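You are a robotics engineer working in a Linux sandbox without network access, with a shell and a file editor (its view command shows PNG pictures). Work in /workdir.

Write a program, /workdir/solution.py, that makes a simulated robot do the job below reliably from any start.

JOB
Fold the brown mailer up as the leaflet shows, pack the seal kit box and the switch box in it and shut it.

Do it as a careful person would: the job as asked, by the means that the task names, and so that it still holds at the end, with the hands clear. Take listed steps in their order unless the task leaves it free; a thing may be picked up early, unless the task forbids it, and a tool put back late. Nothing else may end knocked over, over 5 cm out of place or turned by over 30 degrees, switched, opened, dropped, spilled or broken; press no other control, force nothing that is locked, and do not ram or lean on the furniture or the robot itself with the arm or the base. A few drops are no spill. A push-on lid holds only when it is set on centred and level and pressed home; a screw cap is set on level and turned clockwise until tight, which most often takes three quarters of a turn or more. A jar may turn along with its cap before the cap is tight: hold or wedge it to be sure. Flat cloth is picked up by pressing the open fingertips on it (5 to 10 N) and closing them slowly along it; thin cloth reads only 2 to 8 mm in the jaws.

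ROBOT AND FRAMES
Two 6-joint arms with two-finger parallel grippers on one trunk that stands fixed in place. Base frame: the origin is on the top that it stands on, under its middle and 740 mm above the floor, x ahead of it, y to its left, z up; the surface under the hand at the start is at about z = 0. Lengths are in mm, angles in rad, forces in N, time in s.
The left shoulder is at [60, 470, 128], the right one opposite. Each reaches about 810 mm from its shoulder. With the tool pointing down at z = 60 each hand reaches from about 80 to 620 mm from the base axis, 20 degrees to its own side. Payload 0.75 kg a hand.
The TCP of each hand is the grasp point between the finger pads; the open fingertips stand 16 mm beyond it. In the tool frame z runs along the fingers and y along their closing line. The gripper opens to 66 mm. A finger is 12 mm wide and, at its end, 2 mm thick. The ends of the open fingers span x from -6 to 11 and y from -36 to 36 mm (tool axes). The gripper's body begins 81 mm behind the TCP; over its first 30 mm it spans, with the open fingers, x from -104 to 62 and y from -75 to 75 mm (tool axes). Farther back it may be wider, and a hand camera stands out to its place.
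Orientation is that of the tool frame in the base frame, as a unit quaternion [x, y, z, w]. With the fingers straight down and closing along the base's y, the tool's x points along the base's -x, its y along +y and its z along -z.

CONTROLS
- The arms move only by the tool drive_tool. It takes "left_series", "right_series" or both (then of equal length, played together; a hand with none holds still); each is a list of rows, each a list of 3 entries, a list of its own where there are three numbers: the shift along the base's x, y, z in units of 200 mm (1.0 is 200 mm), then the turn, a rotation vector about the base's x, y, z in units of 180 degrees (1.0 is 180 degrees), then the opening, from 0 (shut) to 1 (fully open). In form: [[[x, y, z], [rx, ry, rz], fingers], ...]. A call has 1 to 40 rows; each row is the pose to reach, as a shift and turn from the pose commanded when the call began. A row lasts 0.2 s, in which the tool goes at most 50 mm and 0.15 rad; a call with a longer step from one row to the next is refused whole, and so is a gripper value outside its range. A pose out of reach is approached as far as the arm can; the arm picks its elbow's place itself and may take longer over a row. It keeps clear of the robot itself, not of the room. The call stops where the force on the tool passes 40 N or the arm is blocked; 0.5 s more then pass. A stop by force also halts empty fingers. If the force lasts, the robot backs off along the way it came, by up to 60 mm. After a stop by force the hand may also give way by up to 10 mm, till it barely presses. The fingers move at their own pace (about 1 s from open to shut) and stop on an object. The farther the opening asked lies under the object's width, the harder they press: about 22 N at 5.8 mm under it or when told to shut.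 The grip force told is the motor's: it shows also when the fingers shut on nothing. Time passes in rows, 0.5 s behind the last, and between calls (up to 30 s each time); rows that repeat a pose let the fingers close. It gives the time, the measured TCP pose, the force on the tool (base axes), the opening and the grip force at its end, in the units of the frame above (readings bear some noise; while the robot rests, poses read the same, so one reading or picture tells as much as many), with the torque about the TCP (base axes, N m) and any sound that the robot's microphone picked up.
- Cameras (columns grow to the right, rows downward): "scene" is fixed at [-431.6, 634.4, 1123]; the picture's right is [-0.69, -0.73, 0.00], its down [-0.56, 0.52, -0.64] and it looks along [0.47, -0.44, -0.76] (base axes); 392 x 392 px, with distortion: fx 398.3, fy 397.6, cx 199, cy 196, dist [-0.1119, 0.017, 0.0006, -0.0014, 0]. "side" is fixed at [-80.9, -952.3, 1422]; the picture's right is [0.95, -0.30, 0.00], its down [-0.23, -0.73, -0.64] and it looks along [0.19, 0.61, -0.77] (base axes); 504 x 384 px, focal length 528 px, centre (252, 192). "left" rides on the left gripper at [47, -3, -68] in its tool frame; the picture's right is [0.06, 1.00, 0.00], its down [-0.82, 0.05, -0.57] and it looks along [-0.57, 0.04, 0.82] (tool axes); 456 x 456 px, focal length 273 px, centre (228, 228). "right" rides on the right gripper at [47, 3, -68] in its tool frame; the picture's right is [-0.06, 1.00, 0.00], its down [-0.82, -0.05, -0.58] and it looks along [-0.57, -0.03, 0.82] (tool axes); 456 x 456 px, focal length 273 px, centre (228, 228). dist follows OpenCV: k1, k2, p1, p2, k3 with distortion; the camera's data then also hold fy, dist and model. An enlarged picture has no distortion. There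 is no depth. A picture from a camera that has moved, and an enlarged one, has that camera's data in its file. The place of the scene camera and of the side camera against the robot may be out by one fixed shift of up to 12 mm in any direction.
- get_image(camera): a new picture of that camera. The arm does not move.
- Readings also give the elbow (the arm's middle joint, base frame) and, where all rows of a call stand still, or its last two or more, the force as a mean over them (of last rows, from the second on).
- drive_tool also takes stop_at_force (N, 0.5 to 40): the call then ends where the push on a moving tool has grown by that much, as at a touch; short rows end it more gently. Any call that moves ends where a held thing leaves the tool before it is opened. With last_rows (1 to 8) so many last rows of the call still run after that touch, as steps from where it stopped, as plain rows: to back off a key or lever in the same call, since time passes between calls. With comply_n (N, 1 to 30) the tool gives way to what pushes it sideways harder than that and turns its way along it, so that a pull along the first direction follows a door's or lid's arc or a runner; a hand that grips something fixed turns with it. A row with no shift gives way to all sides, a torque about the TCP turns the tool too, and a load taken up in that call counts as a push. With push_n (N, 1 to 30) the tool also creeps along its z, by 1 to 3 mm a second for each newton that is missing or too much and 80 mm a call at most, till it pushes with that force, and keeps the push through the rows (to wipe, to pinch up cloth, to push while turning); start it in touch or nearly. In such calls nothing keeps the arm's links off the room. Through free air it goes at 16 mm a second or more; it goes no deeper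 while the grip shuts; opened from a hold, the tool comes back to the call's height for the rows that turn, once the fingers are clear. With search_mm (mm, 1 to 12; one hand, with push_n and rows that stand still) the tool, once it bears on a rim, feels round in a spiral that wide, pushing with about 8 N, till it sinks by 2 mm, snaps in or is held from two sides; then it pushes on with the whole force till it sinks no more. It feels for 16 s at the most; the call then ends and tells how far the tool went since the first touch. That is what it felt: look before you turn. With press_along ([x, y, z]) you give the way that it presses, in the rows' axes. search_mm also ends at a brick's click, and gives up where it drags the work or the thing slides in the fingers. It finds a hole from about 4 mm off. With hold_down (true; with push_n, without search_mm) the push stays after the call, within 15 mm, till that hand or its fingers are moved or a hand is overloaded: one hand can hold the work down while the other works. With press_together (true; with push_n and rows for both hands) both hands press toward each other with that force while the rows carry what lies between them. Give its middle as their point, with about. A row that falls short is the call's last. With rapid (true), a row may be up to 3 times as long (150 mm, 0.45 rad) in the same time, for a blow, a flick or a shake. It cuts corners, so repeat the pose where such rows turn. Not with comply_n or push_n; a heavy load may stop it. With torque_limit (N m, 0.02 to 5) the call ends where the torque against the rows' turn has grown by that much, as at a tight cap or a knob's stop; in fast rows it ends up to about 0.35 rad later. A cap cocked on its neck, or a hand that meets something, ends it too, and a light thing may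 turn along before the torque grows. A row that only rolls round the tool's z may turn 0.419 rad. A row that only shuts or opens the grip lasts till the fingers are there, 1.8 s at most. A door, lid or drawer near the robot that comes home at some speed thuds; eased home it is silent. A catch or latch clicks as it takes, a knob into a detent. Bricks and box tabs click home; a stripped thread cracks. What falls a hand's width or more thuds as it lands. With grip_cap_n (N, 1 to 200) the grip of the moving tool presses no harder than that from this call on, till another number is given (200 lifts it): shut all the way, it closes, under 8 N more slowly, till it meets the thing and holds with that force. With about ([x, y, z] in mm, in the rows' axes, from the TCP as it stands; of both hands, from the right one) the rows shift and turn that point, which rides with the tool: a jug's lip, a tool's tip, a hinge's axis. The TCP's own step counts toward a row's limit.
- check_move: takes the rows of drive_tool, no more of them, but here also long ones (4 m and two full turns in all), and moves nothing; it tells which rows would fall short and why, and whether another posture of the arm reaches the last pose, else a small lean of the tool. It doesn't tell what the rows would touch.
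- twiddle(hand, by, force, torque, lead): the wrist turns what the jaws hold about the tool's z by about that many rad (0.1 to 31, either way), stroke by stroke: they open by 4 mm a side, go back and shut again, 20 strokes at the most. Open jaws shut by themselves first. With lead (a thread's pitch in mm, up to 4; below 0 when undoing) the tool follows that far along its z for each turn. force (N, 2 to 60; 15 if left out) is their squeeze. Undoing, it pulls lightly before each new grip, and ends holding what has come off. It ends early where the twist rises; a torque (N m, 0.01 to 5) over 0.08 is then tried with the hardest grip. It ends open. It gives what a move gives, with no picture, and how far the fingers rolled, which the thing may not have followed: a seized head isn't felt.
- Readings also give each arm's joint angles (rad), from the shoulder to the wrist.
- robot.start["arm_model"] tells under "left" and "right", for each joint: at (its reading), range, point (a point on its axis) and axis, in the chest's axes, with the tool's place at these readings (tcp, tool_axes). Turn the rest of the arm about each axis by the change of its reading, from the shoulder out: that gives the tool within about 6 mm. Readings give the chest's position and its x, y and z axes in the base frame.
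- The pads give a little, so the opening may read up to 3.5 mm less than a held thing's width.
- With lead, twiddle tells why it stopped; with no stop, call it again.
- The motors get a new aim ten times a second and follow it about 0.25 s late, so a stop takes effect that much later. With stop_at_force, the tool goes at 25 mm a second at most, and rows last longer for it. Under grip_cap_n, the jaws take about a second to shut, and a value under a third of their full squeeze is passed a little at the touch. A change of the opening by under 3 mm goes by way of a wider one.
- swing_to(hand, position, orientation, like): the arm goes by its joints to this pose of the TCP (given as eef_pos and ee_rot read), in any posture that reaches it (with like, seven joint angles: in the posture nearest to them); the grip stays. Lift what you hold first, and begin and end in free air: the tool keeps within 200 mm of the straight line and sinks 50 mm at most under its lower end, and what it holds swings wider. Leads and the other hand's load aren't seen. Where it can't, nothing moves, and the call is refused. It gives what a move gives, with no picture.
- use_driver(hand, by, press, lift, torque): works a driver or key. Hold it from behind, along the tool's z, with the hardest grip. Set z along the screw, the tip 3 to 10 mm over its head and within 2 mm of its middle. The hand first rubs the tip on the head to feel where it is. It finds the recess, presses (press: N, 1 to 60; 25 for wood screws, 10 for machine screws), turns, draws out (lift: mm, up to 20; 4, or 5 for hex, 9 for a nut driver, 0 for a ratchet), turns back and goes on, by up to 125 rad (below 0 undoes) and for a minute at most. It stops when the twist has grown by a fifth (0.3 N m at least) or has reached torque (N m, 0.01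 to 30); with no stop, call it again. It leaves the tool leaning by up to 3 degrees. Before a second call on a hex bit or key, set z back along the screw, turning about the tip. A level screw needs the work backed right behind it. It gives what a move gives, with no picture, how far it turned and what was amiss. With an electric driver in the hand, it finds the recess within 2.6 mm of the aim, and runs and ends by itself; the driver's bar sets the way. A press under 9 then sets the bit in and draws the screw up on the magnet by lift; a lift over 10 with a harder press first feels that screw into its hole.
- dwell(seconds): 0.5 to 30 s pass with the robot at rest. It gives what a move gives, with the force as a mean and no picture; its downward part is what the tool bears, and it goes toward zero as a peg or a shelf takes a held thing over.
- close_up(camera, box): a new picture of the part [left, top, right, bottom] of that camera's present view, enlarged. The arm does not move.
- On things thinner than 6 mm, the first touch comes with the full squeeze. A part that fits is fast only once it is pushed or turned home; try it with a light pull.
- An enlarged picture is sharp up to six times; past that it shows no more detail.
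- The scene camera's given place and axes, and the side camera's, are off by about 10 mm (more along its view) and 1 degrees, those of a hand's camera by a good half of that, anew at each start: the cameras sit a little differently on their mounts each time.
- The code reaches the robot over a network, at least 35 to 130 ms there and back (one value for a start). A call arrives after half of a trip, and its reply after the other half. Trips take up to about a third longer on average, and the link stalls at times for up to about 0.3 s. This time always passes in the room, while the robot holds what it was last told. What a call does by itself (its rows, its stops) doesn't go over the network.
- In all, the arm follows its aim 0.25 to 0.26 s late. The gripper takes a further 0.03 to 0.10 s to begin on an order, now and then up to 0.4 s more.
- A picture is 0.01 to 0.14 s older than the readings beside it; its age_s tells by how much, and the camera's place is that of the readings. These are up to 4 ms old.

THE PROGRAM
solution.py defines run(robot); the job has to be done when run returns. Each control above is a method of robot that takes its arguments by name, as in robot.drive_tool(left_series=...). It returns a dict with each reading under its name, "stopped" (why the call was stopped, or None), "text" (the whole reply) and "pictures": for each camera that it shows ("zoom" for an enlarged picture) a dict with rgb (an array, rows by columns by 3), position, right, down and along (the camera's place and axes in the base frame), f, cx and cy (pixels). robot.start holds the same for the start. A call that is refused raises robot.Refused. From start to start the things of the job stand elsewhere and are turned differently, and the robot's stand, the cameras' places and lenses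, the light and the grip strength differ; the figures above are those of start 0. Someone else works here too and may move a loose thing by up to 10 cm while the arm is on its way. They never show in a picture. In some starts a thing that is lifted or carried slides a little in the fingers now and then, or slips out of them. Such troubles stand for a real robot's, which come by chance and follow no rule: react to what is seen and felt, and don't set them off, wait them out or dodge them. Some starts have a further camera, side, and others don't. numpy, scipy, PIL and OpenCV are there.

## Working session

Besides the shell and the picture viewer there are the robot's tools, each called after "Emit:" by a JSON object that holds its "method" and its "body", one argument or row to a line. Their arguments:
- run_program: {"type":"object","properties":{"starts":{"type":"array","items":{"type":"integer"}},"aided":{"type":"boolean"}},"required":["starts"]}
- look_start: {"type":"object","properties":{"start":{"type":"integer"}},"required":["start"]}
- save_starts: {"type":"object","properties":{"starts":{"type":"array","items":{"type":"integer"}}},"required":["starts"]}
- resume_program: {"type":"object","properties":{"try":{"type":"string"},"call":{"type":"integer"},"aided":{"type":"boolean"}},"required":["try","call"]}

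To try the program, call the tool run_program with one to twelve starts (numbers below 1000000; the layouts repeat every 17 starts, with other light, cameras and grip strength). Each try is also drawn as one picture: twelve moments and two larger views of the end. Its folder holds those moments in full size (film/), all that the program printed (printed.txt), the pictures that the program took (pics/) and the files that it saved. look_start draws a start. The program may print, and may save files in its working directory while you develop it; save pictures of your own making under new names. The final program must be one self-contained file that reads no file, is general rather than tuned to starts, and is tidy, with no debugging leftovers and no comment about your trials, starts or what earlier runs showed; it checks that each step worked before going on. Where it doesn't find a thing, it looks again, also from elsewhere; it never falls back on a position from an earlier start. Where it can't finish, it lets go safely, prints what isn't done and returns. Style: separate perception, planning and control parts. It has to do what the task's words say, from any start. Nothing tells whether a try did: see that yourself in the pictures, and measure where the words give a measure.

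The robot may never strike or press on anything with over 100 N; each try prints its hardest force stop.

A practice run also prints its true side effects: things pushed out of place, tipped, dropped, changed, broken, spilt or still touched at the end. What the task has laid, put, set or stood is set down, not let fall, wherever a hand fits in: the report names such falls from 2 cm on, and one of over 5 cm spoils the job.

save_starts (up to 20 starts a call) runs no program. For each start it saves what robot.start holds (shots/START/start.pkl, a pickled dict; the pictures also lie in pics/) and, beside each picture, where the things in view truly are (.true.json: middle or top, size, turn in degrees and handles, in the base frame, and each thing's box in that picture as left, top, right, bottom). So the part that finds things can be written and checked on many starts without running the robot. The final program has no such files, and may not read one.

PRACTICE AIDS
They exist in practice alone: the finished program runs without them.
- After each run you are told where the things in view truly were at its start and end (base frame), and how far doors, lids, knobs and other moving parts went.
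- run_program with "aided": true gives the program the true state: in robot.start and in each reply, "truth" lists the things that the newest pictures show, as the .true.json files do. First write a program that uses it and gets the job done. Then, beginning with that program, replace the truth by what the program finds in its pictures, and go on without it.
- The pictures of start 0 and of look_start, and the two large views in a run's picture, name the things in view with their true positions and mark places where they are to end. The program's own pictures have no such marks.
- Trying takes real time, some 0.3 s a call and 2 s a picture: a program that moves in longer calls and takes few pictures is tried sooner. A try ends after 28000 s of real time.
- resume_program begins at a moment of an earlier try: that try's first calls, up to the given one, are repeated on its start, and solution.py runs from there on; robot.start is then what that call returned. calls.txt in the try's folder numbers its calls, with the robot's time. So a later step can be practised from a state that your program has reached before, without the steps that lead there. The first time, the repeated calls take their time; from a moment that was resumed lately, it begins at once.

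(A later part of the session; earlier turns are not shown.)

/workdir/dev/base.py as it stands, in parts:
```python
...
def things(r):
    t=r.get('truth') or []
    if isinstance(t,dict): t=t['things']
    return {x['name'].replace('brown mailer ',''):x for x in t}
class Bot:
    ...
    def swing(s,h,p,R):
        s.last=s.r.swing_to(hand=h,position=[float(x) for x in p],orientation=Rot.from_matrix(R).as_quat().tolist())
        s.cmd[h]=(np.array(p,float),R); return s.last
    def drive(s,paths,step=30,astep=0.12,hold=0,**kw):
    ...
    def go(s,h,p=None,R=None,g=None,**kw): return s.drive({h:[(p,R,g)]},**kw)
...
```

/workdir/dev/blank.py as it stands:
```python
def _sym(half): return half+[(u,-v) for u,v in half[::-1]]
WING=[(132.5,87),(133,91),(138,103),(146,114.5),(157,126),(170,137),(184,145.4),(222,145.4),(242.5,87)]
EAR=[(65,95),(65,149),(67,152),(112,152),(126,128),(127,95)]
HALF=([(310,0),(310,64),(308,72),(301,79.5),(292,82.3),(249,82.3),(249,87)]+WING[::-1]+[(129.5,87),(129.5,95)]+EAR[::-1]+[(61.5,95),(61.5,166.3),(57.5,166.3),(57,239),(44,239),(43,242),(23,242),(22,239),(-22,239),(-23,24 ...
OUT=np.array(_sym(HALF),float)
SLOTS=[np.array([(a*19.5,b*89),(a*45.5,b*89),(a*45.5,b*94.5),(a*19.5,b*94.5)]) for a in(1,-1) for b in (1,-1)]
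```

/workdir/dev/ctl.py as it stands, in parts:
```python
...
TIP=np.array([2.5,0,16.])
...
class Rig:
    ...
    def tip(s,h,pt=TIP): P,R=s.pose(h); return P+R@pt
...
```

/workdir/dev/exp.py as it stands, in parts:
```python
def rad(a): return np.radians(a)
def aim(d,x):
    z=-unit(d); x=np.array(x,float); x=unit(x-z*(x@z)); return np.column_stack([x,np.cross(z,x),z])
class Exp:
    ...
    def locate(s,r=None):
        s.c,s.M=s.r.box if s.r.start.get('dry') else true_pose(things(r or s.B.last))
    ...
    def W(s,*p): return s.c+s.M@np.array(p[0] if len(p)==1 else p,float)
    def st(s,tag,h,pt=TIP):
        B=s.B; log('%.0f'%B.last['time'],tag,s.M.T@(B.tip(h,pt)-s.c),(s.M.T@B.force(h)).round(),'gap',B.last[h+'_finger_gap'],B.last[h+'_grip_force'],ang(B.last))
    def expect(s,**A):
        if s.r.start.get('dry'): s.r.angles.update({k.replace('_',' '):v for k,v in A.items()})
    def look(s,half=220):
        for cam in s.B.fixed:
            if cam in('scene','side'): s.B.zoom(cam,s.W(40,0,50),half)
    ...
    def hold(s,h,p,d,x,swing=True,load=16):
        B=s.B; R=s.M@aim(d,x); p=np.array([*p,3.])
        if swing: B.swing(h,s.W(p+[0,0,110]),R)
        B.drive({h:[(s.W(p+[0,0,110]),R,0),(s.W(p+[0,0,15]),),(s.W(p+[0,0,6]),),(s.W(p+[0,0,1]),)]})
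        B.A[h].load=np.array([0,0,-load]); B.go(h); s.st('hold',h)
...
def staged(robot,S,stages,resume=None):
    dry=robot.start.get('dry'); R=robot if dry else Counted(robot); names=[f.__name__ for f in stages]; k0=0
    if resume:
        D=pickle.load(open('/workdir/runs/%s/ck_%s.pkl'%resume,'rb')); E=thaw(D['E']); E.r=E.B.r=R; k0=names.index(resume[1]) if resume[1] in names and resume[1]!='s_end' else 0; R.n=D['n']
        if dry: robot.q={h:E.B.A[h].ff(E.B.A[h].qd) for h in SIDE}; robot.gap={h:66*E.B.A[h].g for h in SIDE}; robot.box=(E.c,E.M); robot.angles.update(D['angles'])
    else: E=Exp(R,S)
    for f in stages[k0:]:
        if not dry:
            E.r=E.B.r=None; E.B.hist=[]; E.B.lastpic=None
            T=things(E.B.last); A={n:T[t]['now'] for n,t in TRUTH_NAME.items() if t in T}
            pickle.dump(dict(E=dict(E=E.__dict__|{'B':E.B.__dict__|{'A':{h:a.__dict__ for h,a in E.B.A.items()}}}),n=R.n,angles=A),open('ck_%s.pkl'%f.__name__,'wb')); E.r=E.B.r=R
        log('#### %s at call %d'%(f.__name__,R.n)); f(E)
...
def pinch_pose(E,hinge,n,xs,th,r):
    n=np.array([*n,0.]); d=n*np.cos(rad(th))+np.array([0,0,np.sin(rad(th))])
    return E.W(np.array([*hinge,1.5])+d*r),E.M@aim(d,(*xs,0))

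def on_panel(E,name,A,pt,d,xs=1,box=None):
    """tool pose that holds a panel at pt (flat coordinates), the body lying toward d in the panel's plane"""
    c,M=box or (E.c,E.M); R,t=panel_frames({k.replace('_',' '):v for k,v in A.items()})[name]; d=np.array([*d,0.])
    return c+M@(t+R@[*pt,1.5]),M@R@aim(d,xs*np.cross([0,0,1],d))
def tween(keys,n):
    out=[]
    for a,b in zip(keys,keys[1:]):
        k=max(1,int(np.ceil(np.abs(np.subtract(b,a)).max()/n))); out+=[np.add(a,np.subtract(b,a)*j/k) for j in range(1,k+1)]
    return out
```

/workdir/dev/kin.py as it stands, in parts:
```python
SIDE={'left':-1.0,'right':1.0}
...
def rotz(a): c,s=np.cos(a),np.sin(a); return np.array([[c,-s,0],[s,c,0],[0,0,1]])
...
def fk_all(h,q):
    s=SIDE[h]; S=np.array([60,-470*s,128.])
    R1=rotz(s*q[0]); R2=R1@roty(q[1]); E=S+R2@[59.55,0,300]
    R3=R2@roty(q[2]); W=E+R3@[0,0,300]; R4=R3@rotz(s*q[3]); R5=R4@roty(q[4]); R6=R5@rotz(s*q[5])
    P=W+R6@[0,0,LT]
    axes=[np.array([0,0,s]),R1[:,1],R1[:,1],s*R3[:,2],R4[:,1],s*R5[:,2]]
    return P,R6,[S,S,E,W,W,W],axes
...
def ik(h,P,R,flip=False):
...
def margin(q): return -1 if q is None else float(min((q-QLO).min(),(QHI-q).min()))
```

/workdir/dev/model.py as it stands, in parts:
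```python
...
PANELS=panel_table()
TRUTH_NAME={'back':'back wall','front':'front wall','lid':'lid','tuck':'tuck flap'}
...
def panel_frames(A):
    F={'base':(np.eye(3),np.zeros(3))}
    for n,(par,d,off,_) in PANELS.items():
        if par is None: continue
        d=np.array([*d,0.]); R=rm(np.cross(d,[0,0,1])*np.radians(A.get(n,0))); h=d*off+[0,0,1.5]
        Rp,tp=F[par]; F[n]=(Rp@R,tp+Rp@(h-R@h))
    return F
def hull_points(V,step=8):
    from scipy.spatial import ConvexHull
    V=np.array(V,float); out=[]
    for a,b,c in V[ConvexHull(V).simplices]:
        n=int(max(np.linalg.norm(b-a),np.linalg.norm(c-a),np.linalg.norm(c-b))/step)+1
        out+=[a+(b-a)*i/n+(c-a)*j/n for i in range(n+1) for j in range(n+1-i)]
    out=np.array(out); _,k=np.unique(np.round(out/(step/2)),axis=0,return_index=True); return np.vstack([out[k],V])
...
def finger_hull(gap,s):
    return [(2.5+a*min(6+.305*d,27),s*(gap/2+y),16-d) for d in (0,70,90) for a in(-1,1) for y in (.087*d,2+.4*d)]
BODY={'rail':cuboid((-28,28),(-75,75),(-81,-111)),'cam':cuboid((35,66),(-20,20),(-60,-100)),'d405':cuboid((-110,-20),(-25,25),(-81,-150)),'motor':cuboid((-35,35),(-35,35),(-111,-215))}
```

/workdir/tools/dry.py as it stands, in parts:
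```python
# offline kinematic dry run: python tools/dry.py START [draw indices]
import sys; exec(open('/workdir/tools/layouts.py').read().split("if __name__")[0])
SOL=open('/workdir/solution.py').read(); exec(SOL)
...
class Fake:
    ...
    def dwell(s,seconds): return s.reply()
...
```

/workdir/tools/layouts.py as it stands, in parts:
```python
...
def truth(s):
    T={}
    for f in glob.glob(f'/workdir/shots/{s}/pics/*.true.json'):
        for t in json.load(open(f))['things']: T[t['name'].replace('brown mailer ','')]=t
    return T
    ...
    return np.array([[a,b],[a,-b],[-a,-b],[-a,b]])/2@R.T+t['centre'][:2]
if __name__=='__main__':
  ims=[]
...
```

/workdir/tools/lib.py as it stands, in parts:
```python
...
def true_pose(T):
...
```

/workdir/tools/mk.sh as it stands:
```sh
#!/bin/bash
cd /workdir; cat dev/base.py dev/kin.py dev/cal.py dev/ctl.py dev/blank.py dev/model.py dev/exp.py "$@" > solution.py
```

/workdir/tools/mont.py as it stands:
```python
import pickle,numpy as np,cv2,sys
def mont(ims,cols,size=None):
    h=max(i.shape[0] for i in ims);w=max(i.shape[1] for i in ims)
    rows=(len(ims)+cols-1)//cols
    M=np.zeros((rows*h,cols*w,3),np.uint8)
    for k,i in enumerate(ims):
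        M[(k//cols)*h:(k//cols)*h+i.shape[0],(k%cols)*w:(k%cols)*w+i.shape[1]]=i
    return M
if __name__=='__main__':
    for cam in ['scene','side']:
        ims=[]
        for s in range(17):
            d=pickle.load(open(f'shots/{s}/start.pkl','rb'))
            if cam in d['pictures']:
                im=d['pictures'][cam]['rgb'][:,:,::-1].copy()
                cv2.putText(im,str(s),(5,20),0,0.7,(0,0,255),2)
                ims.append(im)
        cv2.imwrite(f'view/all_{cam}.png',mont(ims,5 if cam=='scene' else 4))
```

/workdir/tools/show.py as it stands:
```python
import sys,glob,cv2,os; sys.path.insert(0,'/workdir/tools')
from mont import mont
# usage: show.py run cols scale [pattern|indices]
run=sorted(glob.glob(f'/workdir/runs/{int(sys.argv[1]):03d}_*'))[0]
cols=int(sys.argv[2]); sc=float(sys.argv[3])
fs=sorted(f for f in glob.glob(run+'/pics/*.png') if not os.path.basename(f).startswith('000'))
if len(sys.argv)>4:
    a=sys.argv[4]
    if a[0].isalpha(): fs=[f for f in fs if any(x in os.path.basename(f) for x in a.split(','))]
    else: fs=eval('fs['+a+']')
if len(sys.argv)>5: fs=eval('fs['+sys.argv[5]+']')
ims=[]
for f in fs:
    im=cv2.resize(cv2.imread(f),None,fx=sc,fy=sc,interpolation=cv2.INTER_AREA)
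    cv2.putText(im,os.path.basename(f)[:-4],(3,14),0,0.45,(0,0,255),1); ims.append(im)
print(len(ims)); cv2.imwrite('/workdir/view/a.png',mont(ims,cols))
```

```bash
cd /workdir; ls runs | tail -2; cat runs/019*/log.txt
```

```text
018_start4
019_start4
#### s_earspan at call 68
186 hover [90.4 93.6  2.8] [ 1. -1.  3.] gap 61.9 0.1 M[180, 153, 2] -87 t0 fw=85 lfe=-1
188 in [90.2 89.2  2.7] [-2.  3.  0.] gap 61.7 0.7 M[180, 150, 2] -87 t0 fw=85 lfe=-1
188 load [90.2 89.2  2.3] [ 1. -2. 16.] gap 62.4 1.7 M[180, 150, 2] -87 t0 fw=85 lfe=-1
190 grip [89.6 89.2  2.2] [ 2. -4. 11.] gap 61.1 5.0 M[180, 151, 2] -87 t0 fw=85 lfe=-1
191 amax [89.3 88.6  2.2] [-2.  8. 13.] gap 59.4 4.8 M[179, 151, 2] -87 t0 fw=85 lbe=30 lfe=-1
192 open [89.5 88.5  9.5] [ 0. -1. -2.] gap 65.9 0.1 M[179, 149, 2] -87 t0 fw=85 lbe=8.7 lfe=-1
193 up [89.7 90.8 30. ] [-1.  1. -3.] gap 65.9 0.1 M[179, 149, 2] -87 t0 fw=85 lbe=8.7 lfe=-1
196 hover [89.9 94.3  3. ] [1. 1. 2.] gap 62.7 0.0 M[179, 149, 2] -87 t0 fw=85 lbe=8.7 lfe=-1
198 in [90.2 88.9  3.8] [-2.  4.  1.] gap 62.7 0.0 M[179, 149, 2] -87 t0 fw=85 lbe=8.7 lfe=-1
198 load [89.4 89.5  2.2] [ 3. -2. 10.] gap 62.9 1.3 M[179, 149, 2] -87 t0 fw=85 lbe=8.7 lfe=-1
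199 grip [88.5 89.5  2.1] [ 1. -1. 11.] gap 61.5 7.8 M[179, 150, 2] -87 t0 fw=85 lbe=8.8 lfe=-1
201 amax [89.1 87.3  0.9] [-2.  8. 10.] gap 54.7 2.3 M[179, 145, 2] -87 t0 fw=85 lbe=53 lfe=-1
202 open [90.  88.9  8. ] [-0.  0. -2.] gap 66.0 0.1 M[179, 144, 2] -87 t0 fw=85 lbe=23 lfe=-1 llw=0.3
203 up [89.8 91.1 29.8] [ 0.  0. -3.] gap 66.0 0.1 M[179, 144, 2] -87 t0 fw=85 lbe=23 lfe=-1 llw=0.3
#### s_back at call 85
214 fork [ 93.8 119.2  28.3] [1. 1. 2.] gap 66.0 0.1 M[179, 144, 2] -87 t0 fw=85 lbe=23 lfe=-1 llw=0.3
216 pinched [ 93.1 116.2  28.8] [-1. -1.  7.] gap 2.4 28.2 M[179, 137, 2] -87 t0 fw=85 lbe=44 lfe=-1 llw=0.3 rbe=0.5 rlw=0.4
218 (20, 40) [ 82.9 122.5  35.1] [ 4. -0.  1.] gap 2.0 28.1 M[181, 139, 2] -86 t0 bw=18 fw=85 lbe=39 lfe=-1 llw=0.3 rbe=0.5 rlw=0.4
220 (45, 20) [ 75.8 128.5  33.3] [ 3. -1. -2.] gap 2.2 27.9 M[181, 138, 2] -86 t1 bw=41 fw=85 lbe=19 lfe=-1 llw=0.3 rbe=0.5 rlw=0.4
222 (90, 0) [ 62.1 130.5  34.1] [ 4.  0. -2.] gap 2.0 27.7 M[180, 139, 2] -87 t1 bw=87 fw=85 lfe=-1 llw=0.3 rbe=0.5 rlw=0.4
226 moved [ 60.7 131.2  33.7] [-3.  3.  2.] gap 1.6 28.0 M[189, 40, 3] -120 t1 bw=89 fw=85 lbe=30 lfe=-1 llw=0.3 low=0.7 rbe=0.5 rlw=0.4
229 over [ 42.2 129.2  29.4] [-0.  0.  4.] gap 2.3 28.0 M[185, 17, 5] -112 t4 bw=135 fw=84 lbe=-1 lfe=-1 liw=1.2 llw=0.3 lwt=1.1 rbe=-1.4 rlw=0.4
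250 dwell [ 41.2 130.4  27.1] [ 1. -1.  3.] gap 2.3 28.5 M[185, 18, 4] -112 t2 bw=135 fw=84 lbe=-0.9 lfe=-1 liw=1.2 llw=0.3 lwt=1.1 rbe=-1.6 rlw=0.4
270 dwell [ 40.5 131.3  25.1] [ 0. -0.  2.] gap 2.3 28.4 M[184, 18, 3] -111 t2 bw=136 fw=84 lbe=-1.1 lfe=-0.9 liw=1.1 llw=0.3 lwt=1.1 rbe=-1.8 rlw=0.4
276 free [ 64.1 130.3  36.3] [-0.  0.  0.] gap 32.8 0.1 M[222, 5, 11] -95 t4 bw=77 fw=84 lbe=8.1 lfe=-0.9 liw=1.1 llw=0.3 low=2.2 lwt=1.1 rbe=-1.3 riw=-0.6 rlw=0.4
277 away [ 62.9 178.4  69.3] [ 4. -3. -3.] gap 32.8 0.0 M[222, 5, 11] -95 t4 bw=77 lbe=8.1 lfe=-0.9 liw=1.1 llw=0.3 low=2.2 lwt=1.1 rbe=-1.3 riw=-0.6 rlw=0.4 rwt=-0.7
#### s_end at call 105
```

```bash
cd /workdir; python tools/show.py 19 3 0.8 zoom; ls runs/019_start4/pics | head -20
```

```text
6
118_zoom.json
118_zoom.png
119_zoom.json
119_zoom.png
123_zoom.json
123_zoom.png
124_zoom.json
124_zoom.png
132_zoom.json
132_zoom.png
133_zoom.json
133_zoom.png
```

View /workdir/view/a.png

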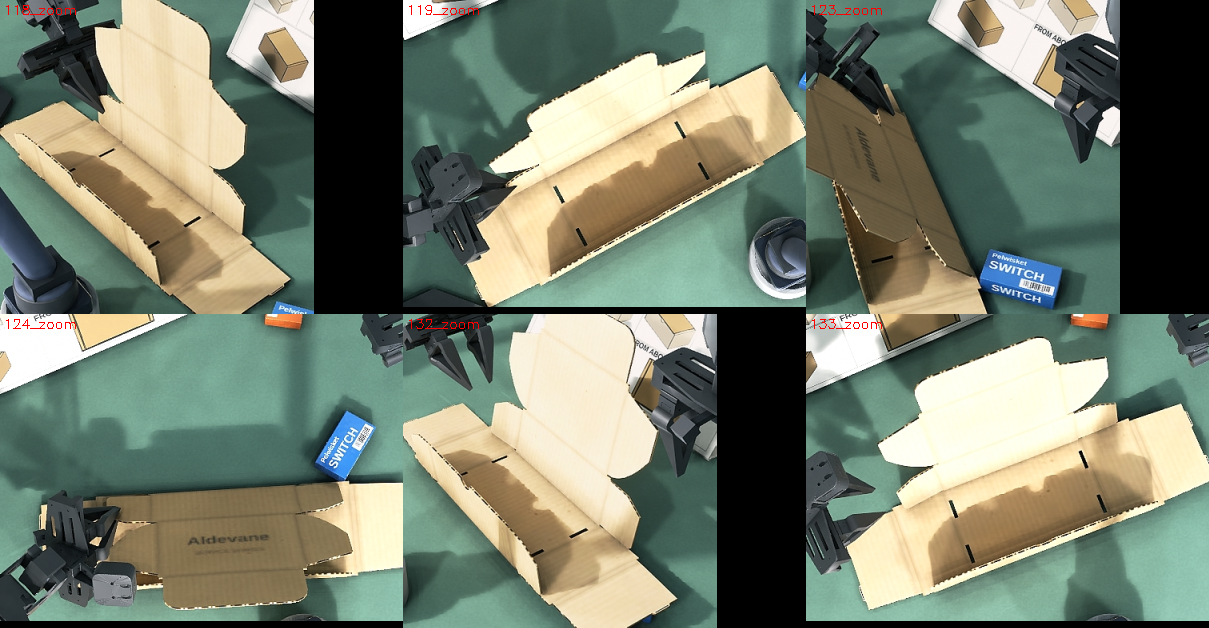

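```bash
cd /workdir; cat >> dev/exp.py <<'EOF'
def angles(E):
    if E.r.start.get('dry'): return dict(E.r.angles)
    E.A=getattr(E,'A',{})
    for r in (E.B.lastpic,E.B.last):
        T=things(r or {}); E.A.update({n:T[t]['now'] for n,t in TRUTH_NAME.items() if t in T})
    return E.A
def move_box(E,h,c,yaw,goal,gyaw,z=0):
    B=E.B; Z=np.array([0,0,1.]); R=lambda a:aim(Z,(np.cos(rad(a)),np.sin(rad(a)),0)); c=np.r_[c[:2],0]; goal=np.r_[goal[:2],0]
    B.swing(h,c+Z*100,R(yaw)); B.drive({h:[(c+Z*40,None,1),(c+Z*14,),(c+Z*5,)]}); B.go(h,None,None,0,hold=4,grip_cap_n=15); E.st('box',h)
    B.drive({h:[(c+Z*120,),(goal+Z*120,R(gyaw)),(goal+Z*(z+25),),(goal+Z*(z+10),),(goal+Z*(z+5),)]},step=30); B.go(h,None,None,.9,hold=3); B.go(h,goal+Z*130,step=30)
def press(E,h,p=None,load=16):
    s=-SIDE[h]; E.hold(h,p or (-15,s*35),(-.05,s*.27,1),(1,0,0),load=load)
def unpress(E,h):
    B=E.B; B.A[h].load=np.zeros(3); B.drive({h:[(B.tip(h)+[0,0,25],),(B.tip(h)+[0,0,120],)]},step=30)
def poke_ear(E,h,end,amax=158):
    """end: +1 back ear, -1 front ear"""
    B=E.B; s=-SIDE[h]; side='left' if s>0 else 'right'; wall='back' if end>0 else 'front'; name='%s %s ear'%(side,wall); A=dict(angles(E))
    def at(e,off=13,z=33,r=42):
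        R,t=panel_frames(A|{name:e})[name]; return E.W(t+R@[end*(61.5+z),s*(95+r),1.5-off])
    if end>0: keys=[(-12,(.15,1,1.1)),(30,(0,1,1.1)),(70,(-.25,.7,1.1)),(110,(-.5,.35,1)),(amax,(-.58,.1,1))]
    else: keys=[(-12,(0,.4,1)),(60,(0,.4,1)),(110,(0,.3,1)),(amax,(0,.2,1))]
    R=lambda d:E.M@aim((d[0],s*d[1],d[2]),(1,0,0))
    d0=R(keys[0][1])[:,2]
    B.drive({h:[(at(-12)-d0*130,R(keys[0][1]),0),(at(-12),)]},step=30); E.st('behind',h)
    for a,b in zip(keys,keys[1:]):
        E.expect(**{name:b[0]}); B.drive({h:[(at(k[0]),R(k[1:])) for k in tween([(a[0],*a[1]),(b[0],*b[1])],12)]},astep=.14); E.st('ear%d'%b[0],h)
    B.last=E.r.dwell(seconds=3); E.expect(**{name:90})
    B.drive({h:[(at(e),R(keys[-2][1])) for e in (135,110,90,78)]+[(at(78)-R(keys[-2][1])[:,2]*90,)]},astep=.14); E.st('off',h)
EOF
cat > dev/e10.py <<'EOF'
def s_park(E):
    E.locate(); move_box(E,'right',(209,-170),123,(400,-340),180)
def s_back(E):
    B=E.B; h='left'; be=rad(38); d=(np.sin(be),np.cos(be)); p0=np.array([93.5,131])
    def pp(th,ep,back=0,box=None): return on_panel(E,'left back ear',dict(back=th,left_back_ear=ep),p0+back*np.array(d),d,1,box)
    B.go(h,B.tip(h)+[0,0,90]); B.swing(h,*pp(25,48,110),flip=1); B.drive({h:[(*pp(0,48,50),1),(*pp(0,48),1)]}); E.st('fork',h)
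    B.go(h,None,None,0,hold=5,grip_cap_n=200); E.st('pinched',h)
    E.expect(back=146,left_back_ear=-15); B.drive({h:[pp(*k) for k in tween([(0,48),(20,40),(45,20),(70,5),(90,0),(115,-5),(147,-18)],6)]},astep=.14); E.st('over',h)
    B.last=E.r.dwell(seconds=20); E.st('dwell',h)
    E.expect(back=84,left_back_ear=0); B.drive({h:[pp(*k) for k in tween([(147,-18),(115,-5),(86,0)],6)]},astep=.14)
    B.go(h,None,None,.5,hold=4); E.st('free',h); B.drive({h:[pp(86,0,60),(E.W(-20,180,200),)]}); E.st('away',h)
def s_move(E):
    B=E.B; h='left'; E.locate(); th=angles(E)['front']
    pp=lambda r,box=None: on_panel(E,'front',dict(front=th),(-61.5-r,40),(-1,0),-1,box)
    B.swing(h,*pp(150)); B.drive({h:[(*pp(90),.6),(*pp(37),.6)]}); B.go(h,None,None,0,hold=4); E.st('pinched',h)
    box=(np.array([240,0,0.]),np.eye(3))
    if E.r.start.get('dry'): E.r.box=box
    B.go(h,*pp(38,box),step=12); B.go(h,None,None,.5,hold=3); B.go(h,*pp(130,box)); E.locate(); E.st('moved',h)
def s_rears(E):
    press(E,'left'); E.B.swing('right',E.W(-40,-200,170),aim((0,-.4,1),(1,0,0)))
    poke_ear(E,'right',-1); poke_ear(E,'right',1); E.look(170)
def s_lears(E):
    unpress(E,'left'); E.B.go('left',E.W(-40,200,170)); E.locate(); press(E,'right')
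    poke_ear(E,'left',-1); poke_ear(E,'left',1); E.look(170)
def s_end(E): pass
def run(robot): staged(robot,4,[s_park,s_back,s_move,s_rears,s_lears,s_end],('019_start4','s_back_'))
EOF
cp runs/019_start4/ck_s_back.pkl runs/019_start4/ck_s_back_.pkl
sed -i "s/E.B.hist=\[\]; E.B.lastpic=None/E.B.hist=[]; angles_now=dict(E.__dict__.get('A',{})); E.B.lastpic=None/; s/A={n:T\[t\]\['now'\] for n,t in TRUTH_NAME.items() if t in T}$/A=angles_now|{n:T[t]['now'] for n,t in TRUTH_NAME.items() if t in T}; E.A=A/" dev/exp.py; grep -n angles_now dev/exp.py | cut -c1-150
tools/mk.sh dev/e10.py; python tools/dry.py 4 | cut -c1-190
```

```text
70:            E.r=E.B.r=None; E.B.hist=[]; angles_now=dict(E.__dict__.get('A',{})); E.B.lastpic=None
71:            T=things(E.B.last); A=angles_now|{n:T[t]['now'] for n,t in TRUTH_NAME.items() if t in T}; E.A=A
86 swing  r q=[ 1.1  0.   1.9 -0.1  1.2  2.1] marg 0.97 |q4| 1.23 step 0.00 
87 drive6  r q=[ 1.1  0.2  2.1 -0.1  0.9  2.1] marg 0.97 |q4| 0.92 step 0.07 
88 drive5  r q=[ 1.1  0.2  2.1 -0.1  0.9  2.1] marg 0.98 |q4| 0.92 step 0.00 
89 drive20  r q=[ 0.4  0.3  2.  -0.1  1.   0.3] marg 0.86 |q4| 0.92 step 0.18 
90 drive4  r q=[ 0.4  0.3  2.  -0.1  1.   0.3] marg 0.95 |q4| 0.97 step 0.00 
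91 drive5  r q=[ 0.4  0.1  1.7 -0.1  1.4  0.3] marg 0.83 |q4| 0.97 step 0.09 
92 drive5  l q=[ 0.8 -0.3  1.9 -0.   1.5 -2.3] marg 0.74 |q4| 1.12 step 0.08 
93 swing  l q=[ 0.1 -0.1  2.2 -2.6 -1.4  2.7] marg 0.34 |q4| 1.43 step 0.00 
94 drive8  l q=[ 0.3  0.3  2.1 -2.4 -1.4  2.7] marg 0.26 |q4| 1.39 step 0.09 
95 drive6  l q=[ 0.3  0.3  2.1 -2.4 -1.4  2.7] marg 0.31 |q4| 1.39 step 0.00 
96 drive29  l q=[ 0.6 -0.2  3.1 -0.6 -0.8 -1. ] marg 0.01 |q4| 0.74 step 0.20 base:-34(l.motor) left wing:10(l.d405)
97 drive11  l q=[ 0.1 -0.1  2.7 -1.8 -1.   0.7] marg 0.01 |q4| 0.74 step 0.21 left wing:10(l.d405)
98 drive5  l q=[ 0.1 -0.1  2.7 -1.8 -1.   0.7] marg 0.39 |q4| 0.96 step 0.00 left wing:10(l.d405)
99 drive11  l q=[-0.2 -1.   2.6 -2.3 -1.7  1.5] marg 0.10 |q4| 0.96 step 0.11 
100 swing  l q=[ 1.5 -0.2  2.  -0.1  1.3  0. ] marg 0.86 |q4| 1.33 step 0.00 
101 drive6  l q=[ 1.5 -0.   2.2 -0.1  0.9  0. ] marg 0.86 |q4| 0.93 step 0.08 
102 drive5  l q=[ 1.5 -0.   2.2 -0.1  0.9  0. ] marg 0.88 |q4| 0.93 step 0.00 front:2(l.finger)
103 drive13  l q=[ 1.4  0.4  1.6 -0.1  1.1 -0.2] marg 0.83 |q4| 0.93 step 0.06 front:10(l.finger)
104 drive4  l q=[ 1.4  0.4  1.6 -0.1  1.1 -0.2] marg 0.83 |q4| 1.11 step 0.00 
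105 drive5  l q=[ 1.4  0.3  1.4 -0.1  1.4 -0.2] marg 0.82 |q4| 1.11 step 0.06 
106 swing  l q=[ 1.2  0.2  1.7  0.   1.  -2. ] marg 1.05 |q4| 1.00 step 0.00 
107 drive8  l q=[ 1.2  0.4  1.8  0.1  0.7 -2. ] marg 0.86 |q4| 0.67 step 0.06 
108 drive1  l q=[ 1.2  0.4  1.8  0.1  0.7 -2. ] marg 0.84 |q4| 0.67 step 0.02 front:11(l.d405)
109 swing  r q=[ 1.  -0.4  2.1  0.2  1.1 -2.3] marg 0.73 |q4| 1.12 step 0.00 
110 drive7  r q=[ 1.2 -0.   2.3  0.2  0.6 -2.2] marg 0.73 |q4| 0.56 step 0.11 right front ear:4(r.finger)
111 drive6  r q=[ 1.1  0.1  2.2  0.3  0.6 -2.4] marg 0.70 |q4| 0.56 step 0.05 
112 drive5  r q=[ 1.1  0.2  2.   0.1  0.8 -2.2] marg 0.70 |q4| 0.64 step 0.04 
113 drive4  r q=[ 1.2  0.3  1.8  0.   0.9 -2. ] marg 0.86 |q4| 0.78 step 0.05 hands:17(r.rail) right front ear:10(r.finger)
114 drive9  r q=[ 1.1 -0.1  2.   0.1  1.  -2.2] marg 0.82 |q4| 0.74 step 0.13 
115 drive10  r q=[0.6 0.3 2.1 1.  0.8 2.9] marg -0.04 |q4| 0.81 step 6.12 right wing:1(r.rail)
116 drive4  r q=[0.7 0.1 2.2 1.1 0.6 2.8] marg 0.18 |q4| 0.64 step 0.07 right wing:8(r.rail)
117 drive4  r q=[ 1.   0.   2.3  0.5  0.3 -2.7] marg 0.01 |q4| 0.33 step 6.08 right wing:0(r.cam)
118 drive4  r q=[ 1.2  0.2  2.1 -0.8  0.6 -1.3] marg 0.37 |q4| 0.30 step 0.47 right front ear:11(r.finger)
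119 drive4  r q=[ 1.3  0.4  1.8 -0.7  0.9 -1.4] marg 0.86 |q4| 0.56 step 0.09 hands:1(r.rail)
120 drive10  r q=[ 1.3 -0.2  2.2 -0.6  0.8 -1.5] marg 0.86 |q4| 0.51 step 0.17 
121 drive5  l q=[ 1.2  0.1  1.7  0.   1.  -2. ] marg 0.84 |q4| 0.69 step 0.10 
122 drive9  l q=[ 1.  -0.4  2.1  0.1  1.1 -2.1] marg 0.94 |q4| 1.00 step 0.08 
123 swing  r q=[ 1.2  0.2  1.6 -0.   1.1 -2. ] marg 0.98 |q4| 1.08 step 0.00 
124 drive8  r q=[ 1.2  0.4  1.8  0.   0.7 -2. ] marg 0.83 |q4| 0.75 step 0.07 right front ear:7(r.finger)
125 drive1  r q=[ 1.2  0.4  1.8 -0.   0.8 -2. ] marg 0.81 |q4| 0.75 step 0.02 front:11(r.d405) right back ear:4(r.finger) right front ear:0(r.finger)
126 drive7  l q=[ 1.2 -0.   2.3  0.2  0.5 -2.1] marg 0.77 |q4| 0.49 step 0.10 left front ear:3(l.finger)
127 drive6  l q=[ 1.1  0.   2.2  0.3  0.6 -2.3] marg 0.75 |q4| 0.49 step 0.05 
128 drive5  l q=[ 1.1  0.2  2.   0.2  0.7 -2.1] marg 0.75 |q4| 0.57 step 0.04 
129 drive4  l q=[ 1.2  0.3  1.8  0.1  0.8 -2. ] marg 0.92 |q4| 0.71 step 0.05 hands:17(l.rail) left front ear:10(l.finger)
130 drive9  l q=[ 1.1 -0.1  2.   0.2  1.  -2.1] marg 0.88 |q4| 0.67 step 0.14 
131 drive10  l q=[0.6 0.2 2.1 1.1 0.7 2.9] marg -0.01 |q4| 0.74 step 6.12 left wing:0(l.rail)
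132 drive4  l q=[0.7 0.1 2.3 1.2 0.6 2.8] marg 0.17 |q4| 0.57 step 0.07 left wing:10(l.rail)
133 drive4  l q=[ 1.   0.   2.3  0.6  0.3 -2.6] marg 0.00 |q4| 0.25 step 6.06 left wing:1(l.cam)
134 drive4  l q=[ 1.3  0.1  2.1 -0.7  0.5 -1.3] marg 0.42 |q4| 0.24 step 0.50 left front ear:11(l.finger)
135 drive4  l q=[ 1.3  0.3  1.8 -0.7  0.8 -1.4] marg 0.88 |q4| 0.51 step 0.09 hands:0(l.rail)
136 drive10  l q=[ 1.3 -0.2  2.2 -0.5  0.7 -1.4] marg 0.88 |q4| 0.46 step 0.17 
```

```bash
cd /workdir; cat > tools/opt.py <<'EOF'
# clearance / joint-margin evaluation of tool paths (offline design aid)
exec(open('/workdir/tools/layouts.py').read().split("if __name__")[0])
for _f in ('blank','model','exp'): exec(open(f'/workdir/dev/{_f}.py').read())
from scipy.spatial import cKDTree
from scipy.ndimage import distance_transform_edt
BP={k:hull_points(v,14) for k,v in BODY.items()}; F0=hull_points(finger_hull(0,1),7)
DT={}
for n,t in PANELS.items():
    im=np.zeros((800,800),np.uint8); cv2.fillPoly(im,[np.round(np.array(t[3])[:,::-1]+400).astype(np.int32)],1); DT[n]=distance_transform_edt(1-im)
def gpts(tip,R,gap):
    P=tip-R@TIP; f=F0+[0,gap/2,0]; f=np.vstack([f,f*[1,-1,1]]); return {k:P+v@R.T for k,v in dict(BP,finger=f).items()}
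def armpts(h,q): p=fk_all(h,q)[2]; return np.vstack([np.linspace(p[2],p[3],10),np.linspace(p[0],p[2],8)])
def ev(h,tip,R,gap,A,box,skip=(),other=None,leaf=None,flip=False):
    q=ik(h,tip-R@TIP,R,flip); out={}
    if q is None: return None,{'reach':-100}
    out['joint']=margin(q)*50; out['q4']=(abs(q[4])-.15)*50
    G=gpts(tip,R,gap); c,M=box; F=panel_frames(A); keys=list(G); V=np.vstack([G[k] for k in keys]); lab=np.concatenate([[i]*len(G[k]) for i,k in enumerate(keys)]); fin=lab==keys.index('finger')
    L=(V-c)@M
    for n in PANELS:
        Rp,tp=F[n]
        if abs(Rp[2,2])>.999 and abs(tp[2])<1: continue
        w=(L-tp)@Rp; i=np.clip(np.round(w[:,:2]+400).astype(int),0,799); d=np.hypot(DT[n][i[:,0],i[:,1]],np.maximum(np.abs(w[:,2]-1.5)-3,0))
        d=np.where(d<.1,-1,d)
        if n in skip: d=d[~fin]; l=lab[~fin]
        else: l=lab
        out[n+'.'+keys[l[d.argmin()]]]=d.min()-(d<0).sum()*.3
    out['table']=V[~fin,2].min()-3
    ap=armpts(h,q)
    out['mast']=min(np.hypot(V[:,0],V[:,1]).min()-22,np.hypot(ap[:,0],ap[:,1]).min()-57)-15
    out['base']=(np.hypot(V[:,0]-60,np.abs(V[:,1])-470)-70+np.maximum(V[:,2]-170,0)).min()
    if other is not None: out['hands']=other.query(V[::2])[0].min()-20
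    if leaf:
        w=(V-[*leaf['centre'][:2],0])@rotz(np.radians(leaf['yaw'])); out['leaflet']=np.maximum(np.maximum(np.abs(w[:,0])-210,(np.abs(w[:,1])-96+w[:,2]*.36)*.94),w[:,2]-265).min()-10
    return q,out
def tree(tip,R,gap=0): return cKDTree(np.vstack(list(gpts(tip,R,gap).values())))
def worst(h,path,verbose=False,**kw):
    """path: (tip,R,gap,angles,box)"""
    W={}; last=None
    for p in path:
        q,o=ev(h,*p,**kw)
        if q is not None and last is not None and np.abs(q-last).max()>2.5: o['wrap']=-50
        last=q
        if verbose: print(None if q is None else q.round(1),{k:int(v) for k,v in o.items() if v<verbose})
        for k,v in o.items(): W[k]=min(W.get(k,1e9),v)
    return W
def score(W,cap=25): return -sum(np.exp(-min(v,cap)/6) for v in W.values())
def climb(f,x0,sig,n=400,lo=None,hi=None,seed=0):
    g=np.random.default_rng(seed); x=np.array(x0,float); best=f(x)
    for i in range(n):
        y=x+g.normal(size=len(x))*sig*(g.random(len(x))<.4)*(1-.8*i/n)
        if lo is not None: y=np.clip(y,lo,hi)
        s=f(y)
        if s>best: x,best=y,s
    return x,best
class EE:
    def __init__(s,x,y,a): s.c=np.array([x,y,0.]); s.M=rotz(np.radians(a)); s.box=(s.c,s.M)
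    def W(s,*p): return s.c+s.M@np.array(p[0] if len(p)==1 else p,float)
def show(W,lim=25): print({k:int(v) for k,v in sorted(W.items(),key=lambda t:t[1]) if v<lim})
EOF
cat > /tmp/o1.py <<'EOF'
exec(open('/workdir/tools/opt.py').read())
# front wall in the found pose
for S in range(17):
    T=truth(S); c,M=true_pose(T); E=EE(c[0],c[1],np.degrees(np.arctan2(M[1,0],M[0,0]))); res=[]
    for h in SIDE:
      for v in (-60,-35,35,60):
        for xs in (1,-1):
            path=[(*pinch_pose(E,(-61.5,v),(-1,0),(0,xs),th,r),g,dict(front=a),E.box) for th,r,g,a in [(42,90,66,20),(42,37,66,20),(65,37,3,65),(90,37,3,90)]]
            for t in (0,22,45):
                R=E.M@aim((np.sin(rad(t)),0,np.cos(rad(t))),(0,xs,0)); path.append((E.W(-61.5-33*np.cos(rad(t)),v,3+33*np.sin(rad(t))),R,66,dict(front=t),E.box))
            W=worst(h,path,skip=['front'],leaf=T.get('mailer leaflet')); W={k:x for k,x in W.items() if not k.startswith(('front','table'))}; k=min(W,key=W.get); res.append((int(W[k]),k,h,v,xs))
    print(S,sorted(res,reverse=True)[:3])
EOF
python /tmp/o1.py
```

```text
0 [(32, 'joint', 'left', -35, 1), (20, 'right front ear.finger', 'left', -60, 1), (20, 'joint', 'left', 35, 1)]
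1 [(28, 'joint', 'left', 35, 1), (20, 'left front ear.finger', 'left', 60, 1), (9, 'mast', 'left', -35, 1)]
2 [(27, 'joint', 'left', 35, 1), (20, 'left front ear.finger', 'left', 60, 1), (-15, 'mast', 'left', -35, 1)]
3 [(31, 'q4', 'left', 35, 1), (20, 'left front ear.finger', 'left', 60, 1), (-1, 'mast', 'left', -35, 1)]
4 [(27, 'mast', 'left', 35, 1), (20, 'left front ear.finger', 'left', 60, 1), (-32, 'mast', 'left', -35, 1)]
5 [(31, 'q4', 'left', 35, 1), (20, 'left front ear.finger', 'left', 60, 1), (17, 'mast', 'left', -35, 1)]
6 [(31, 'q4', 'left', 35, 1), (20, 'left front ear.finger', 'left', 60, 1), (5, 'mast', 'left', -35, 1)]
7 [(32, 'q4', 'left', 35, 1), (20, 'left front ear.finger', 'left', 60, 1), (-7, 'mast', 'left', -35, 1)]
8 [(-32, 'mast', 'left', 60, 1), (-32, 'mast', 'left', 35, 1), (-41, 'mast', 'right', -35, -1)]
9 [(20, 'left front ear.finger', 'left', 60, 1), (4, 'mast', 'left', 35, 1), (-33, 'mast', 'left', -60, 1)]
10 [(16, 'mast', 'left', 60, 1), (-8, 'mast', 'left', 35, 1), (-35, 'mast', 'left', -35, 1)]
11 [(-21, 'mast', 'left', 60, 1), (-35, 'mast', 'left', 35, 1), (-40, 'mast', 'left', -35, 1)]
12 [(20, 'left front ear.finger', 'left', 60, 1), (17, 'mast', 'left', 35, 1), (-32, 'mast', 'left', -35, 1)]
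13 [(24, 'joint', 'left', -35, 1), (20, 'right front ear.finger', 'left', -60, 1), (0, 'base', 'left', 35, 1)]
14 [(28, 'joint', 'right', 35, 1), (20, 'left front ear.finger', 'right', 60, 1), (16, 'joint', 'right', -35, 1)]
15 [(29, 'joint', 'left', 35, 1), (26, 'mast', 'left', -35, 1), (20, 'left front ear.finger', 'left', 60, 1)]
16 [(19, 'joint', 'left', 35, 1), (16, 'joint', 'left', 60, 1), (10, 'mast', 'left', -35, 1)]
```

```bash
cd /workdir; cat > /tmp/o2.py <<'EOF'
exec(open('/workdir/tools/opt.py').read())
leaf=dict(centre=[527,120],yaw=-90)
def mk(x,xs=-1):
    yA,aA,be,r0,s0,e0,e1,e2,e3,xB,yB,aB=x; A=EE(110,yA,aA); Bp=EE(xB,yB,aB); be=rad(be); d=np.array((np.sin(be),np.cos(be))); p0=np.array([61.5+r0,95+s0])
    def pp(E,th,ep,g=3,back=0,real=None): return (*on_panel(E,'left back ear',dict(back=th,left_back_ear=ep),p0+back*d,d,xs),g,{'front':85,'back':th,'left back ear':real or ep},E.box)
    path=[(A.W(90,120,4),A.M@aim((0,0,1),(xs,0,0)),62,{'front':85},A.box),(A.W(90,112,25),A.M@aim((0,-1,1),(xs,0,0)),62,{'front':85},A.box),(A.W(90,120,60),A.M@aim((0,0,1),(xs,0,0)),62,{'front':85},A.box)]
    return path+[pp(A,0,e0,66,50,22),pp(A,0,e0,66,0,22),pp(A,0,e0),pp(A,22,(e0+e1)/2),pp(A,45,e1),pp(A,70,(e1+e2)/2),pp(A,90,e2),pp(Bp,90,e2),pp(Bp,117,(e2+e3)/2),pp(Bp,132,.2*e2+.8*e3),pp(Bp,145,e3),pp(Bp,86,0,30),pp(Bp,86,0,30,50)]
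def W(x,v=False):
    w=worst('left',mk(x),v,skip=['left back ear'],leaf=leaf); w.pop('back.finger',None); return w
x0=[60,0,42,36,42,48,20,0,-18,235,0,-10]
x,b=climb(lambda x:score(W(x)),x0,np.array([15,5,2,2,2,3,4,3,3,10,15,5]),250,[0,-20,30,28,32,42,0,-10,-28,215,-40,-20],[150,20,55,38,43,52,40,15,0,260,40,10])
print(x); show(W(x,22))
EOF
time python /tmp/o2.py
```

```text
[ 80.2  -5.2  40.4  38.   43.   42.9  37.9   2.4 -17.6 229.1  34.4 -11.2]
[ 1.1  0.1  2.2 -0.   0.8  1. ] {}
[ 1.3  0.6  1.6 -0.3  1.7  1.2] {}
[ 1.1 -0.   2.1 -0.   1.   1. ] {}
[0.4 0.4 2.  0.8 1.5 2.7] {'joint': 15}
[0.5 0.4 2.1 0.9 1.4 2.7] {'joint': 18, 'table': 11}
[0.5 0.4 2.1 0.9 1.4 2.7] {'joint': 18, 'table': 11}
[0.6 0.1 2.3 0.9 1.1 2.5] {'left wing.cam': 21}
[ 0.7 -0.2  2.5  1.   0.7  2.4] {'left wing.cam': 20}
[ 0.7 -0.2  2.7  1.4  0.6  1.4] {'joint': 18, 'left wing.cam': 11}
[ 0.6 -0.2  2.8  1.6  0.7  0.7] {'joint': 16, 'left wing.cam': 10, 'table': 13}
[0.5 0.2 2.2 1.3 0.9 0.9] {'left wing.cam': 10, 'table': 13}
[0.5 0.1 2.4 1.6 0.7 0.2] {'left wing.cam': 10, 'table': 12}
[ 0.6  0.1  2.5  1.8  0.6 -0.3] {'left wing.cam': 10}
[ 0.7  0.1  2.6  2.2  0.6 -0.8] {'left wing.cam': 11, 'table': 18}
[0.5 0.3 2.1 1.2 0.9 1. ] {'left wing.cam': 10, 'table': 11}
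[0.4 0.2 2.1 1.1 1.1 1.1] {}
{'left wing.cam': 10, 'table': 11, 'joint': 15, 'q4': 23}
real	0m8.602s
user	0m8.678s
sys	0m0.116s
```

```bash
cd /workdir; python - <<'EOF'
s=open('/tmp/o2.py').read().split('x0=')[0]
exec(s)
for x in ([80,-5,41,36,40,46,30,2,-18,235,0,0],[80,-5,41,36,40,46,30,2,-22,245,0,0]): show(W(x,1)if 0 else W(x)); print(ik('left',mk(x)[-3][0]-mk(x)[-3][1]@TIP,mk(x)[-3][1]))
EOF
cat > /tmp/o3.py <<'EOF'
exec(open('/workdir/tools/opt.py').read())
E=EE(240,0,0)
def RR(a,b,roll): return aim((np.tan(rad(a)),np.tan(rad(b)),1),(np.cos(rad(roll)),np.sin(rad(roll)),0))
def hold(x): return E.W(x[0],x[1],3),RR(*x[2:5])
def at(name,end,A,e,off=13,z=36,r=42):
    R,t=panel_frames(A|{name:e})[name]; return E.W(t+R@[end*(61.5+z),95+r,1.5-off])
ES=[-12,30,70,110,158]
def path(end,x,A):
    name='left %s ear'%('back' if end>0 else 'front'); K=np.c_[ES,np.reshape(x,(-1,3))]; ks=[K[0]]+tween(list(K),25)
    P=[(at(name,end,A,k[0]),RR(*k[1:]),0,A|{name:max(0,k[0])},E.box) for k in ks]
    return [(P[0][0]-P[0][1][:,2]*d,*P[0][1:]) for d in (90,45)]+P,name
A0={'front':85,'back':82}; A1=A0|{'right front ear':90,'right back ear':90}
for roll0 in (0,-90,90):
  def fh(x): return score(worst('right',[(*hold(x),0,A1,E.box),(hold(x)[0]+[0,0,60],hold(x)[1],0,A1,E.box)]))*30+min(gpts(*hold(x),0)[k][:,1].max()*-1 for k in BODY)/10
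  x,b=climb(fh,[-10,-45,0,-15,roll0],np.array([6,6,5,5,15]),300,[-45,-70,-40,-40,-180],[30,-20,40,0,180]); print(x,b,max(gpts(*hold(x),0)[k][:,1].max() for k in BODY)); show(worst('right',[(*hold(x),0,A1,E.box)],22))
EOF
time python /tmp/o3.py
```

```text
{'joint': 4, 'left wing.cam': 6, 'table': 11, 'q4': 14}
[ 1.   0.1  2.6  3.   0.5 -1.1]
{'left wing.cam': 6, 'table': 11, 'joint': 12, 'q4': 12}
[ 0.9  0.1  2.5  2.8  0.4 -1. ]
[ -5.1 -36.   -7.4  -1.6  -0.6] -11.86186291509393 36.74040220396957
[ 1.2  0.5  1.6 -0.1  1.  -1.8] {'lid.cam': 21}
{'lid.cam': 21, 'right front ear.finger': 22, 'front.finger': 22}
[ -8.8 -37.4  -5.3  -0.6   0.1] -11.82035805840612 36.68903066892535
[ 1.2  0.5  1.6 -0.1  1.  -1.9] {}
{'front.finger': 22, 'lid.cam': 22, 'right front ear.finger': 22}
[-19.8 -33.    0.1  -5.3  92.4] -15.275763400590197 23.927853523801154
[1.2 0.5 1.6 0.  1.  2.7] {'joint': 17, 'lid.rail': 15, 'front.finger': 14}
{'front.finger': 14, 'lid.rail': 15, 'joint': 17, 'right wing.rail': 23, 'right front ear.finger': 24}
real	0m4.183s
user	0m4.322s
sys	0m0.056s
```

```bash
cd /workdir; python - <<'EOF'
s=open('/tmp/o3.py').read().split('for roll0')[0]
exec(s)
H=[-8,-48,-5,-6,0]; show(worst('right',[(*hold(H),0,A1,E.box)])); O=tree(*hold(H))
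for end,inits in ((1,[[8,42,-40, 0,35,-30, -10,15,0, -20,10,0, -30,5,0],[8,42,180, 0,35,170, -10,15,150, -20,10,130, -30,5,110],[8,42,90,0,35,90,-10,15,90,-20,10,90,-30,5,90]]),(-1,[[0,15,0]*5,[0,15,90]*5,[0,15,-60]*5,[0,15,180]*5])):
  for x0 in inits:
    A=A1|({'left front ear':90} if end>0 else {})
    def f(x,v=False):
        P,name=path(end,x,A); W=worst('left',P,v,skip=[name],other=O); K=np.reshape(x,(-1,3))
        return (score(W)-np.abs(np.diff(K,axis=0)).sum()/3000-np.abs(K[:,:2]).sum()/6000,W)
    x,b=climb(lambda x:f(x)[0],x0,np.array([6,6,12]*5),350); print(end,x.round().astype(int).tolist(),round(b,2)); show(f(x)[1],20)
EOF
```

```text
{'right front ear.finger': 5, 'right back ear.finger': 11, 'lid.cam': 20, 'back.cam': 22, 'front.d405': 23, 'right wing.cam': 23}
1 [-4, 41, -80, -4, 56, -44, -11, 44, -4, -14, 19, 3, -11, 37, 20] -4162.98
{'wrap': -50, 'left wing.cam': -2, 'q4': 6, 'lid.finger': 12, 'left front ear.finger': 13, 'back.finger': 16, 'table': 18, 'hands': 18, 'lid.cam': 19}
1 [3, 37, 193, -17, 46, 153, -18, 43, 137, -25, 17, 132, -32, 35, 131] -2.84
{'left wing.rail': 0, 'q4': 3, 'left front ear.finger': 4, 'left wing.d405': 9, 'hands': 10, 'lid.d405': 18, 'tuck.d405': 18}
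1 [1, 51, 72, 3, 46, 64, -7, 46, 103, -21, 16, 123, -32, 32, 121] -1.67
{'left front ear.finger': 4, 'q4': 6, 'left wing.rail': 13, 'left wing.d405': 13, 'hands': 13, 'front.rail': 15, 'left wing.finger': 18, 'joint': 19, 'lid.d405': 19}
-1 [4, 4, 5, 5, 5, 1, 0, 12, 1, 1, 19, 7, 14, 32, 15] -0.43
{'front.finger': 15}
-1 [-13, 9, 81, 7, 14, 42, 1, 22, 46, -5, 24, 78, 9, 31, 79] -0.56
{'front.finger': 16, 'left wing.rail': 18, 'q4': 18}
-1 [-7, 19, -108, 6, 11, -104, 5, 28, -103, -13, 19, -55, 10, 33, 4] -4160.96
{'wrap': -50, 'front.finger': 14, 'joint': 15, 'q4': 17}
-1 [-13, 2, 190, 4, 31, 194, 5, 42, 194, 4, 37, 216, 10, 31, 228] -0.66
{'front.finger': 10, 'q4': 16, 'hands': 18}
```

```bash
cd /workdir; cat > /tmp/o4.py <<'EOF'
exec(open('/tmp/o3.py').read().split('for roll0')[0])
H=[-8,-45,-5,-4,0]; O=tree(*hold(H))
def path(end,x,A):
    name='left %s ear'%('back' if end>0 else 'front'); K=np.c_[ES,np.reshape(x,(-1,3))]; ks=[K[0]]+tween(list(K),25); P=[]
    for k in ks:
        R=RR(*k[1:]); P.append((at(name,end,A,k[0],12,56,46)+R[:,2]*26,R,0,A|{name:max(0,k[0])},E.box))
    return [(P[0][0]-P[0][1][:,2]*d,*P[0][1:]) for d in (90,45)]+P,name
for x0 in ([-30,15,0]*5,[-30,15,20,-25,10,10,-20,10,0,-20,10,0,-30,15,0],[-30,15,-30]*5):
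    A=A1|{'left front ear':90,'back':85}
    def f(x,v=False):
        P,name=path(1,x,A); W=worst('left',P,v,skip=[name],other=O); K=np.reshape(x,(-1,3)); W['q4']-=5
        return (score(W)-np.abs(np.diff(K,axis=0)).sum()/1500-np.abs(K[:,:2]).sum()/6000,W)
    x,b=climb(lambda x:f(x)[0],x0,np.array([5,5,12]*5),400,[-42,-30,-200]*5,[42,45,200]*5); print(x.round().astype(int).tolist(),round(b,2)); show(f(x)[1],20)
f(x,15)
EOF
python /tmp/o4.py
```

```text
[-41, 30, -11, -29, 9, -14, -27, 29, -27, -21, 29, 47, -32, 36, 23] -6.32
{'left wing.cam': -4, 'q4': 0, 'hands': 0, 'left front ear.finger': 6, 'back.finger': 6, 'left wing.finger': 8, 'lid.cam': 9, 'front.d405': 14, 'lid.rail': 15}
[-31, 24, 18, -26, 15, 8, -34, 24, -5, -22, 25, 0, -9, 35, 7] -9.54
{'left wing.rail': -7, 'left wing.cam': -4, 'lid.cam': -2, 'q4': 1, 'left wing.finger': 3, 'hands': 4, 'back.finger': 10, 'left front ear.finger': 10, 'lid.rail': 12, 'left front ear.d405': 15, 'tuck.rail': 17}
[-29, 19, -24, -33, 17, -28, -32, 23, -40, -32, 16, -44, -22, 19, 4] -17.23
{'hands': -13, 'left wing.cam': -9, 'lid.cam': -3, 'left front ear.finger': 2, 'q4': 6, 'back.finger': 8, 'left wing.finger': 12, 'front.d405': 16}
[ 1.1 -0.1  2.2 -0.5  0.6 -2.1] {'left wing.finger': 12}
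[ 1.   0.   2.2 -0.6  0.5 -2. ] {'left wing.cam': -2}
[ 1.   0.2  2.1 -0.7  0.4 -1.9] {'q4': 11, 'left wing.cam': -9}
[ 1.1  0.1  2.2 -0.9  0.4 -1.8] {'q4': 13, 'left wing.cam': -3}
[ 1.1  0.1  2.2 -0.9  0.5 -1.7] {'left wing.cam': -2}
[ 1.2  0.1  2.2 -1.   0.5 -1.8] {'left wing.cam': 4}
[ 1.2  0.1  2.2 -1.   0.4 -1.8] {'q4': 13}
[ 1.2  0.1  2.2 -0.9  0.5 -2. ] {'left front ear.finger': 10}
[ 1.3  0.2  2.1 -0.8  0.6 -2.1] {'left front ear.finger': 2, 'hands': -3}
[ 1.2  0.2  2.  -0.6  0.6 -1.7] {'lid.cam': 7, 'left wing.cam': 6, 'hands': -12}
[ 1.2  0.3  1.9 -0.4  0.6 -1.5] {'back.finger': 8, 'lid.cam': -3, 'left wing.cam': -3, 'hands': -13}
```

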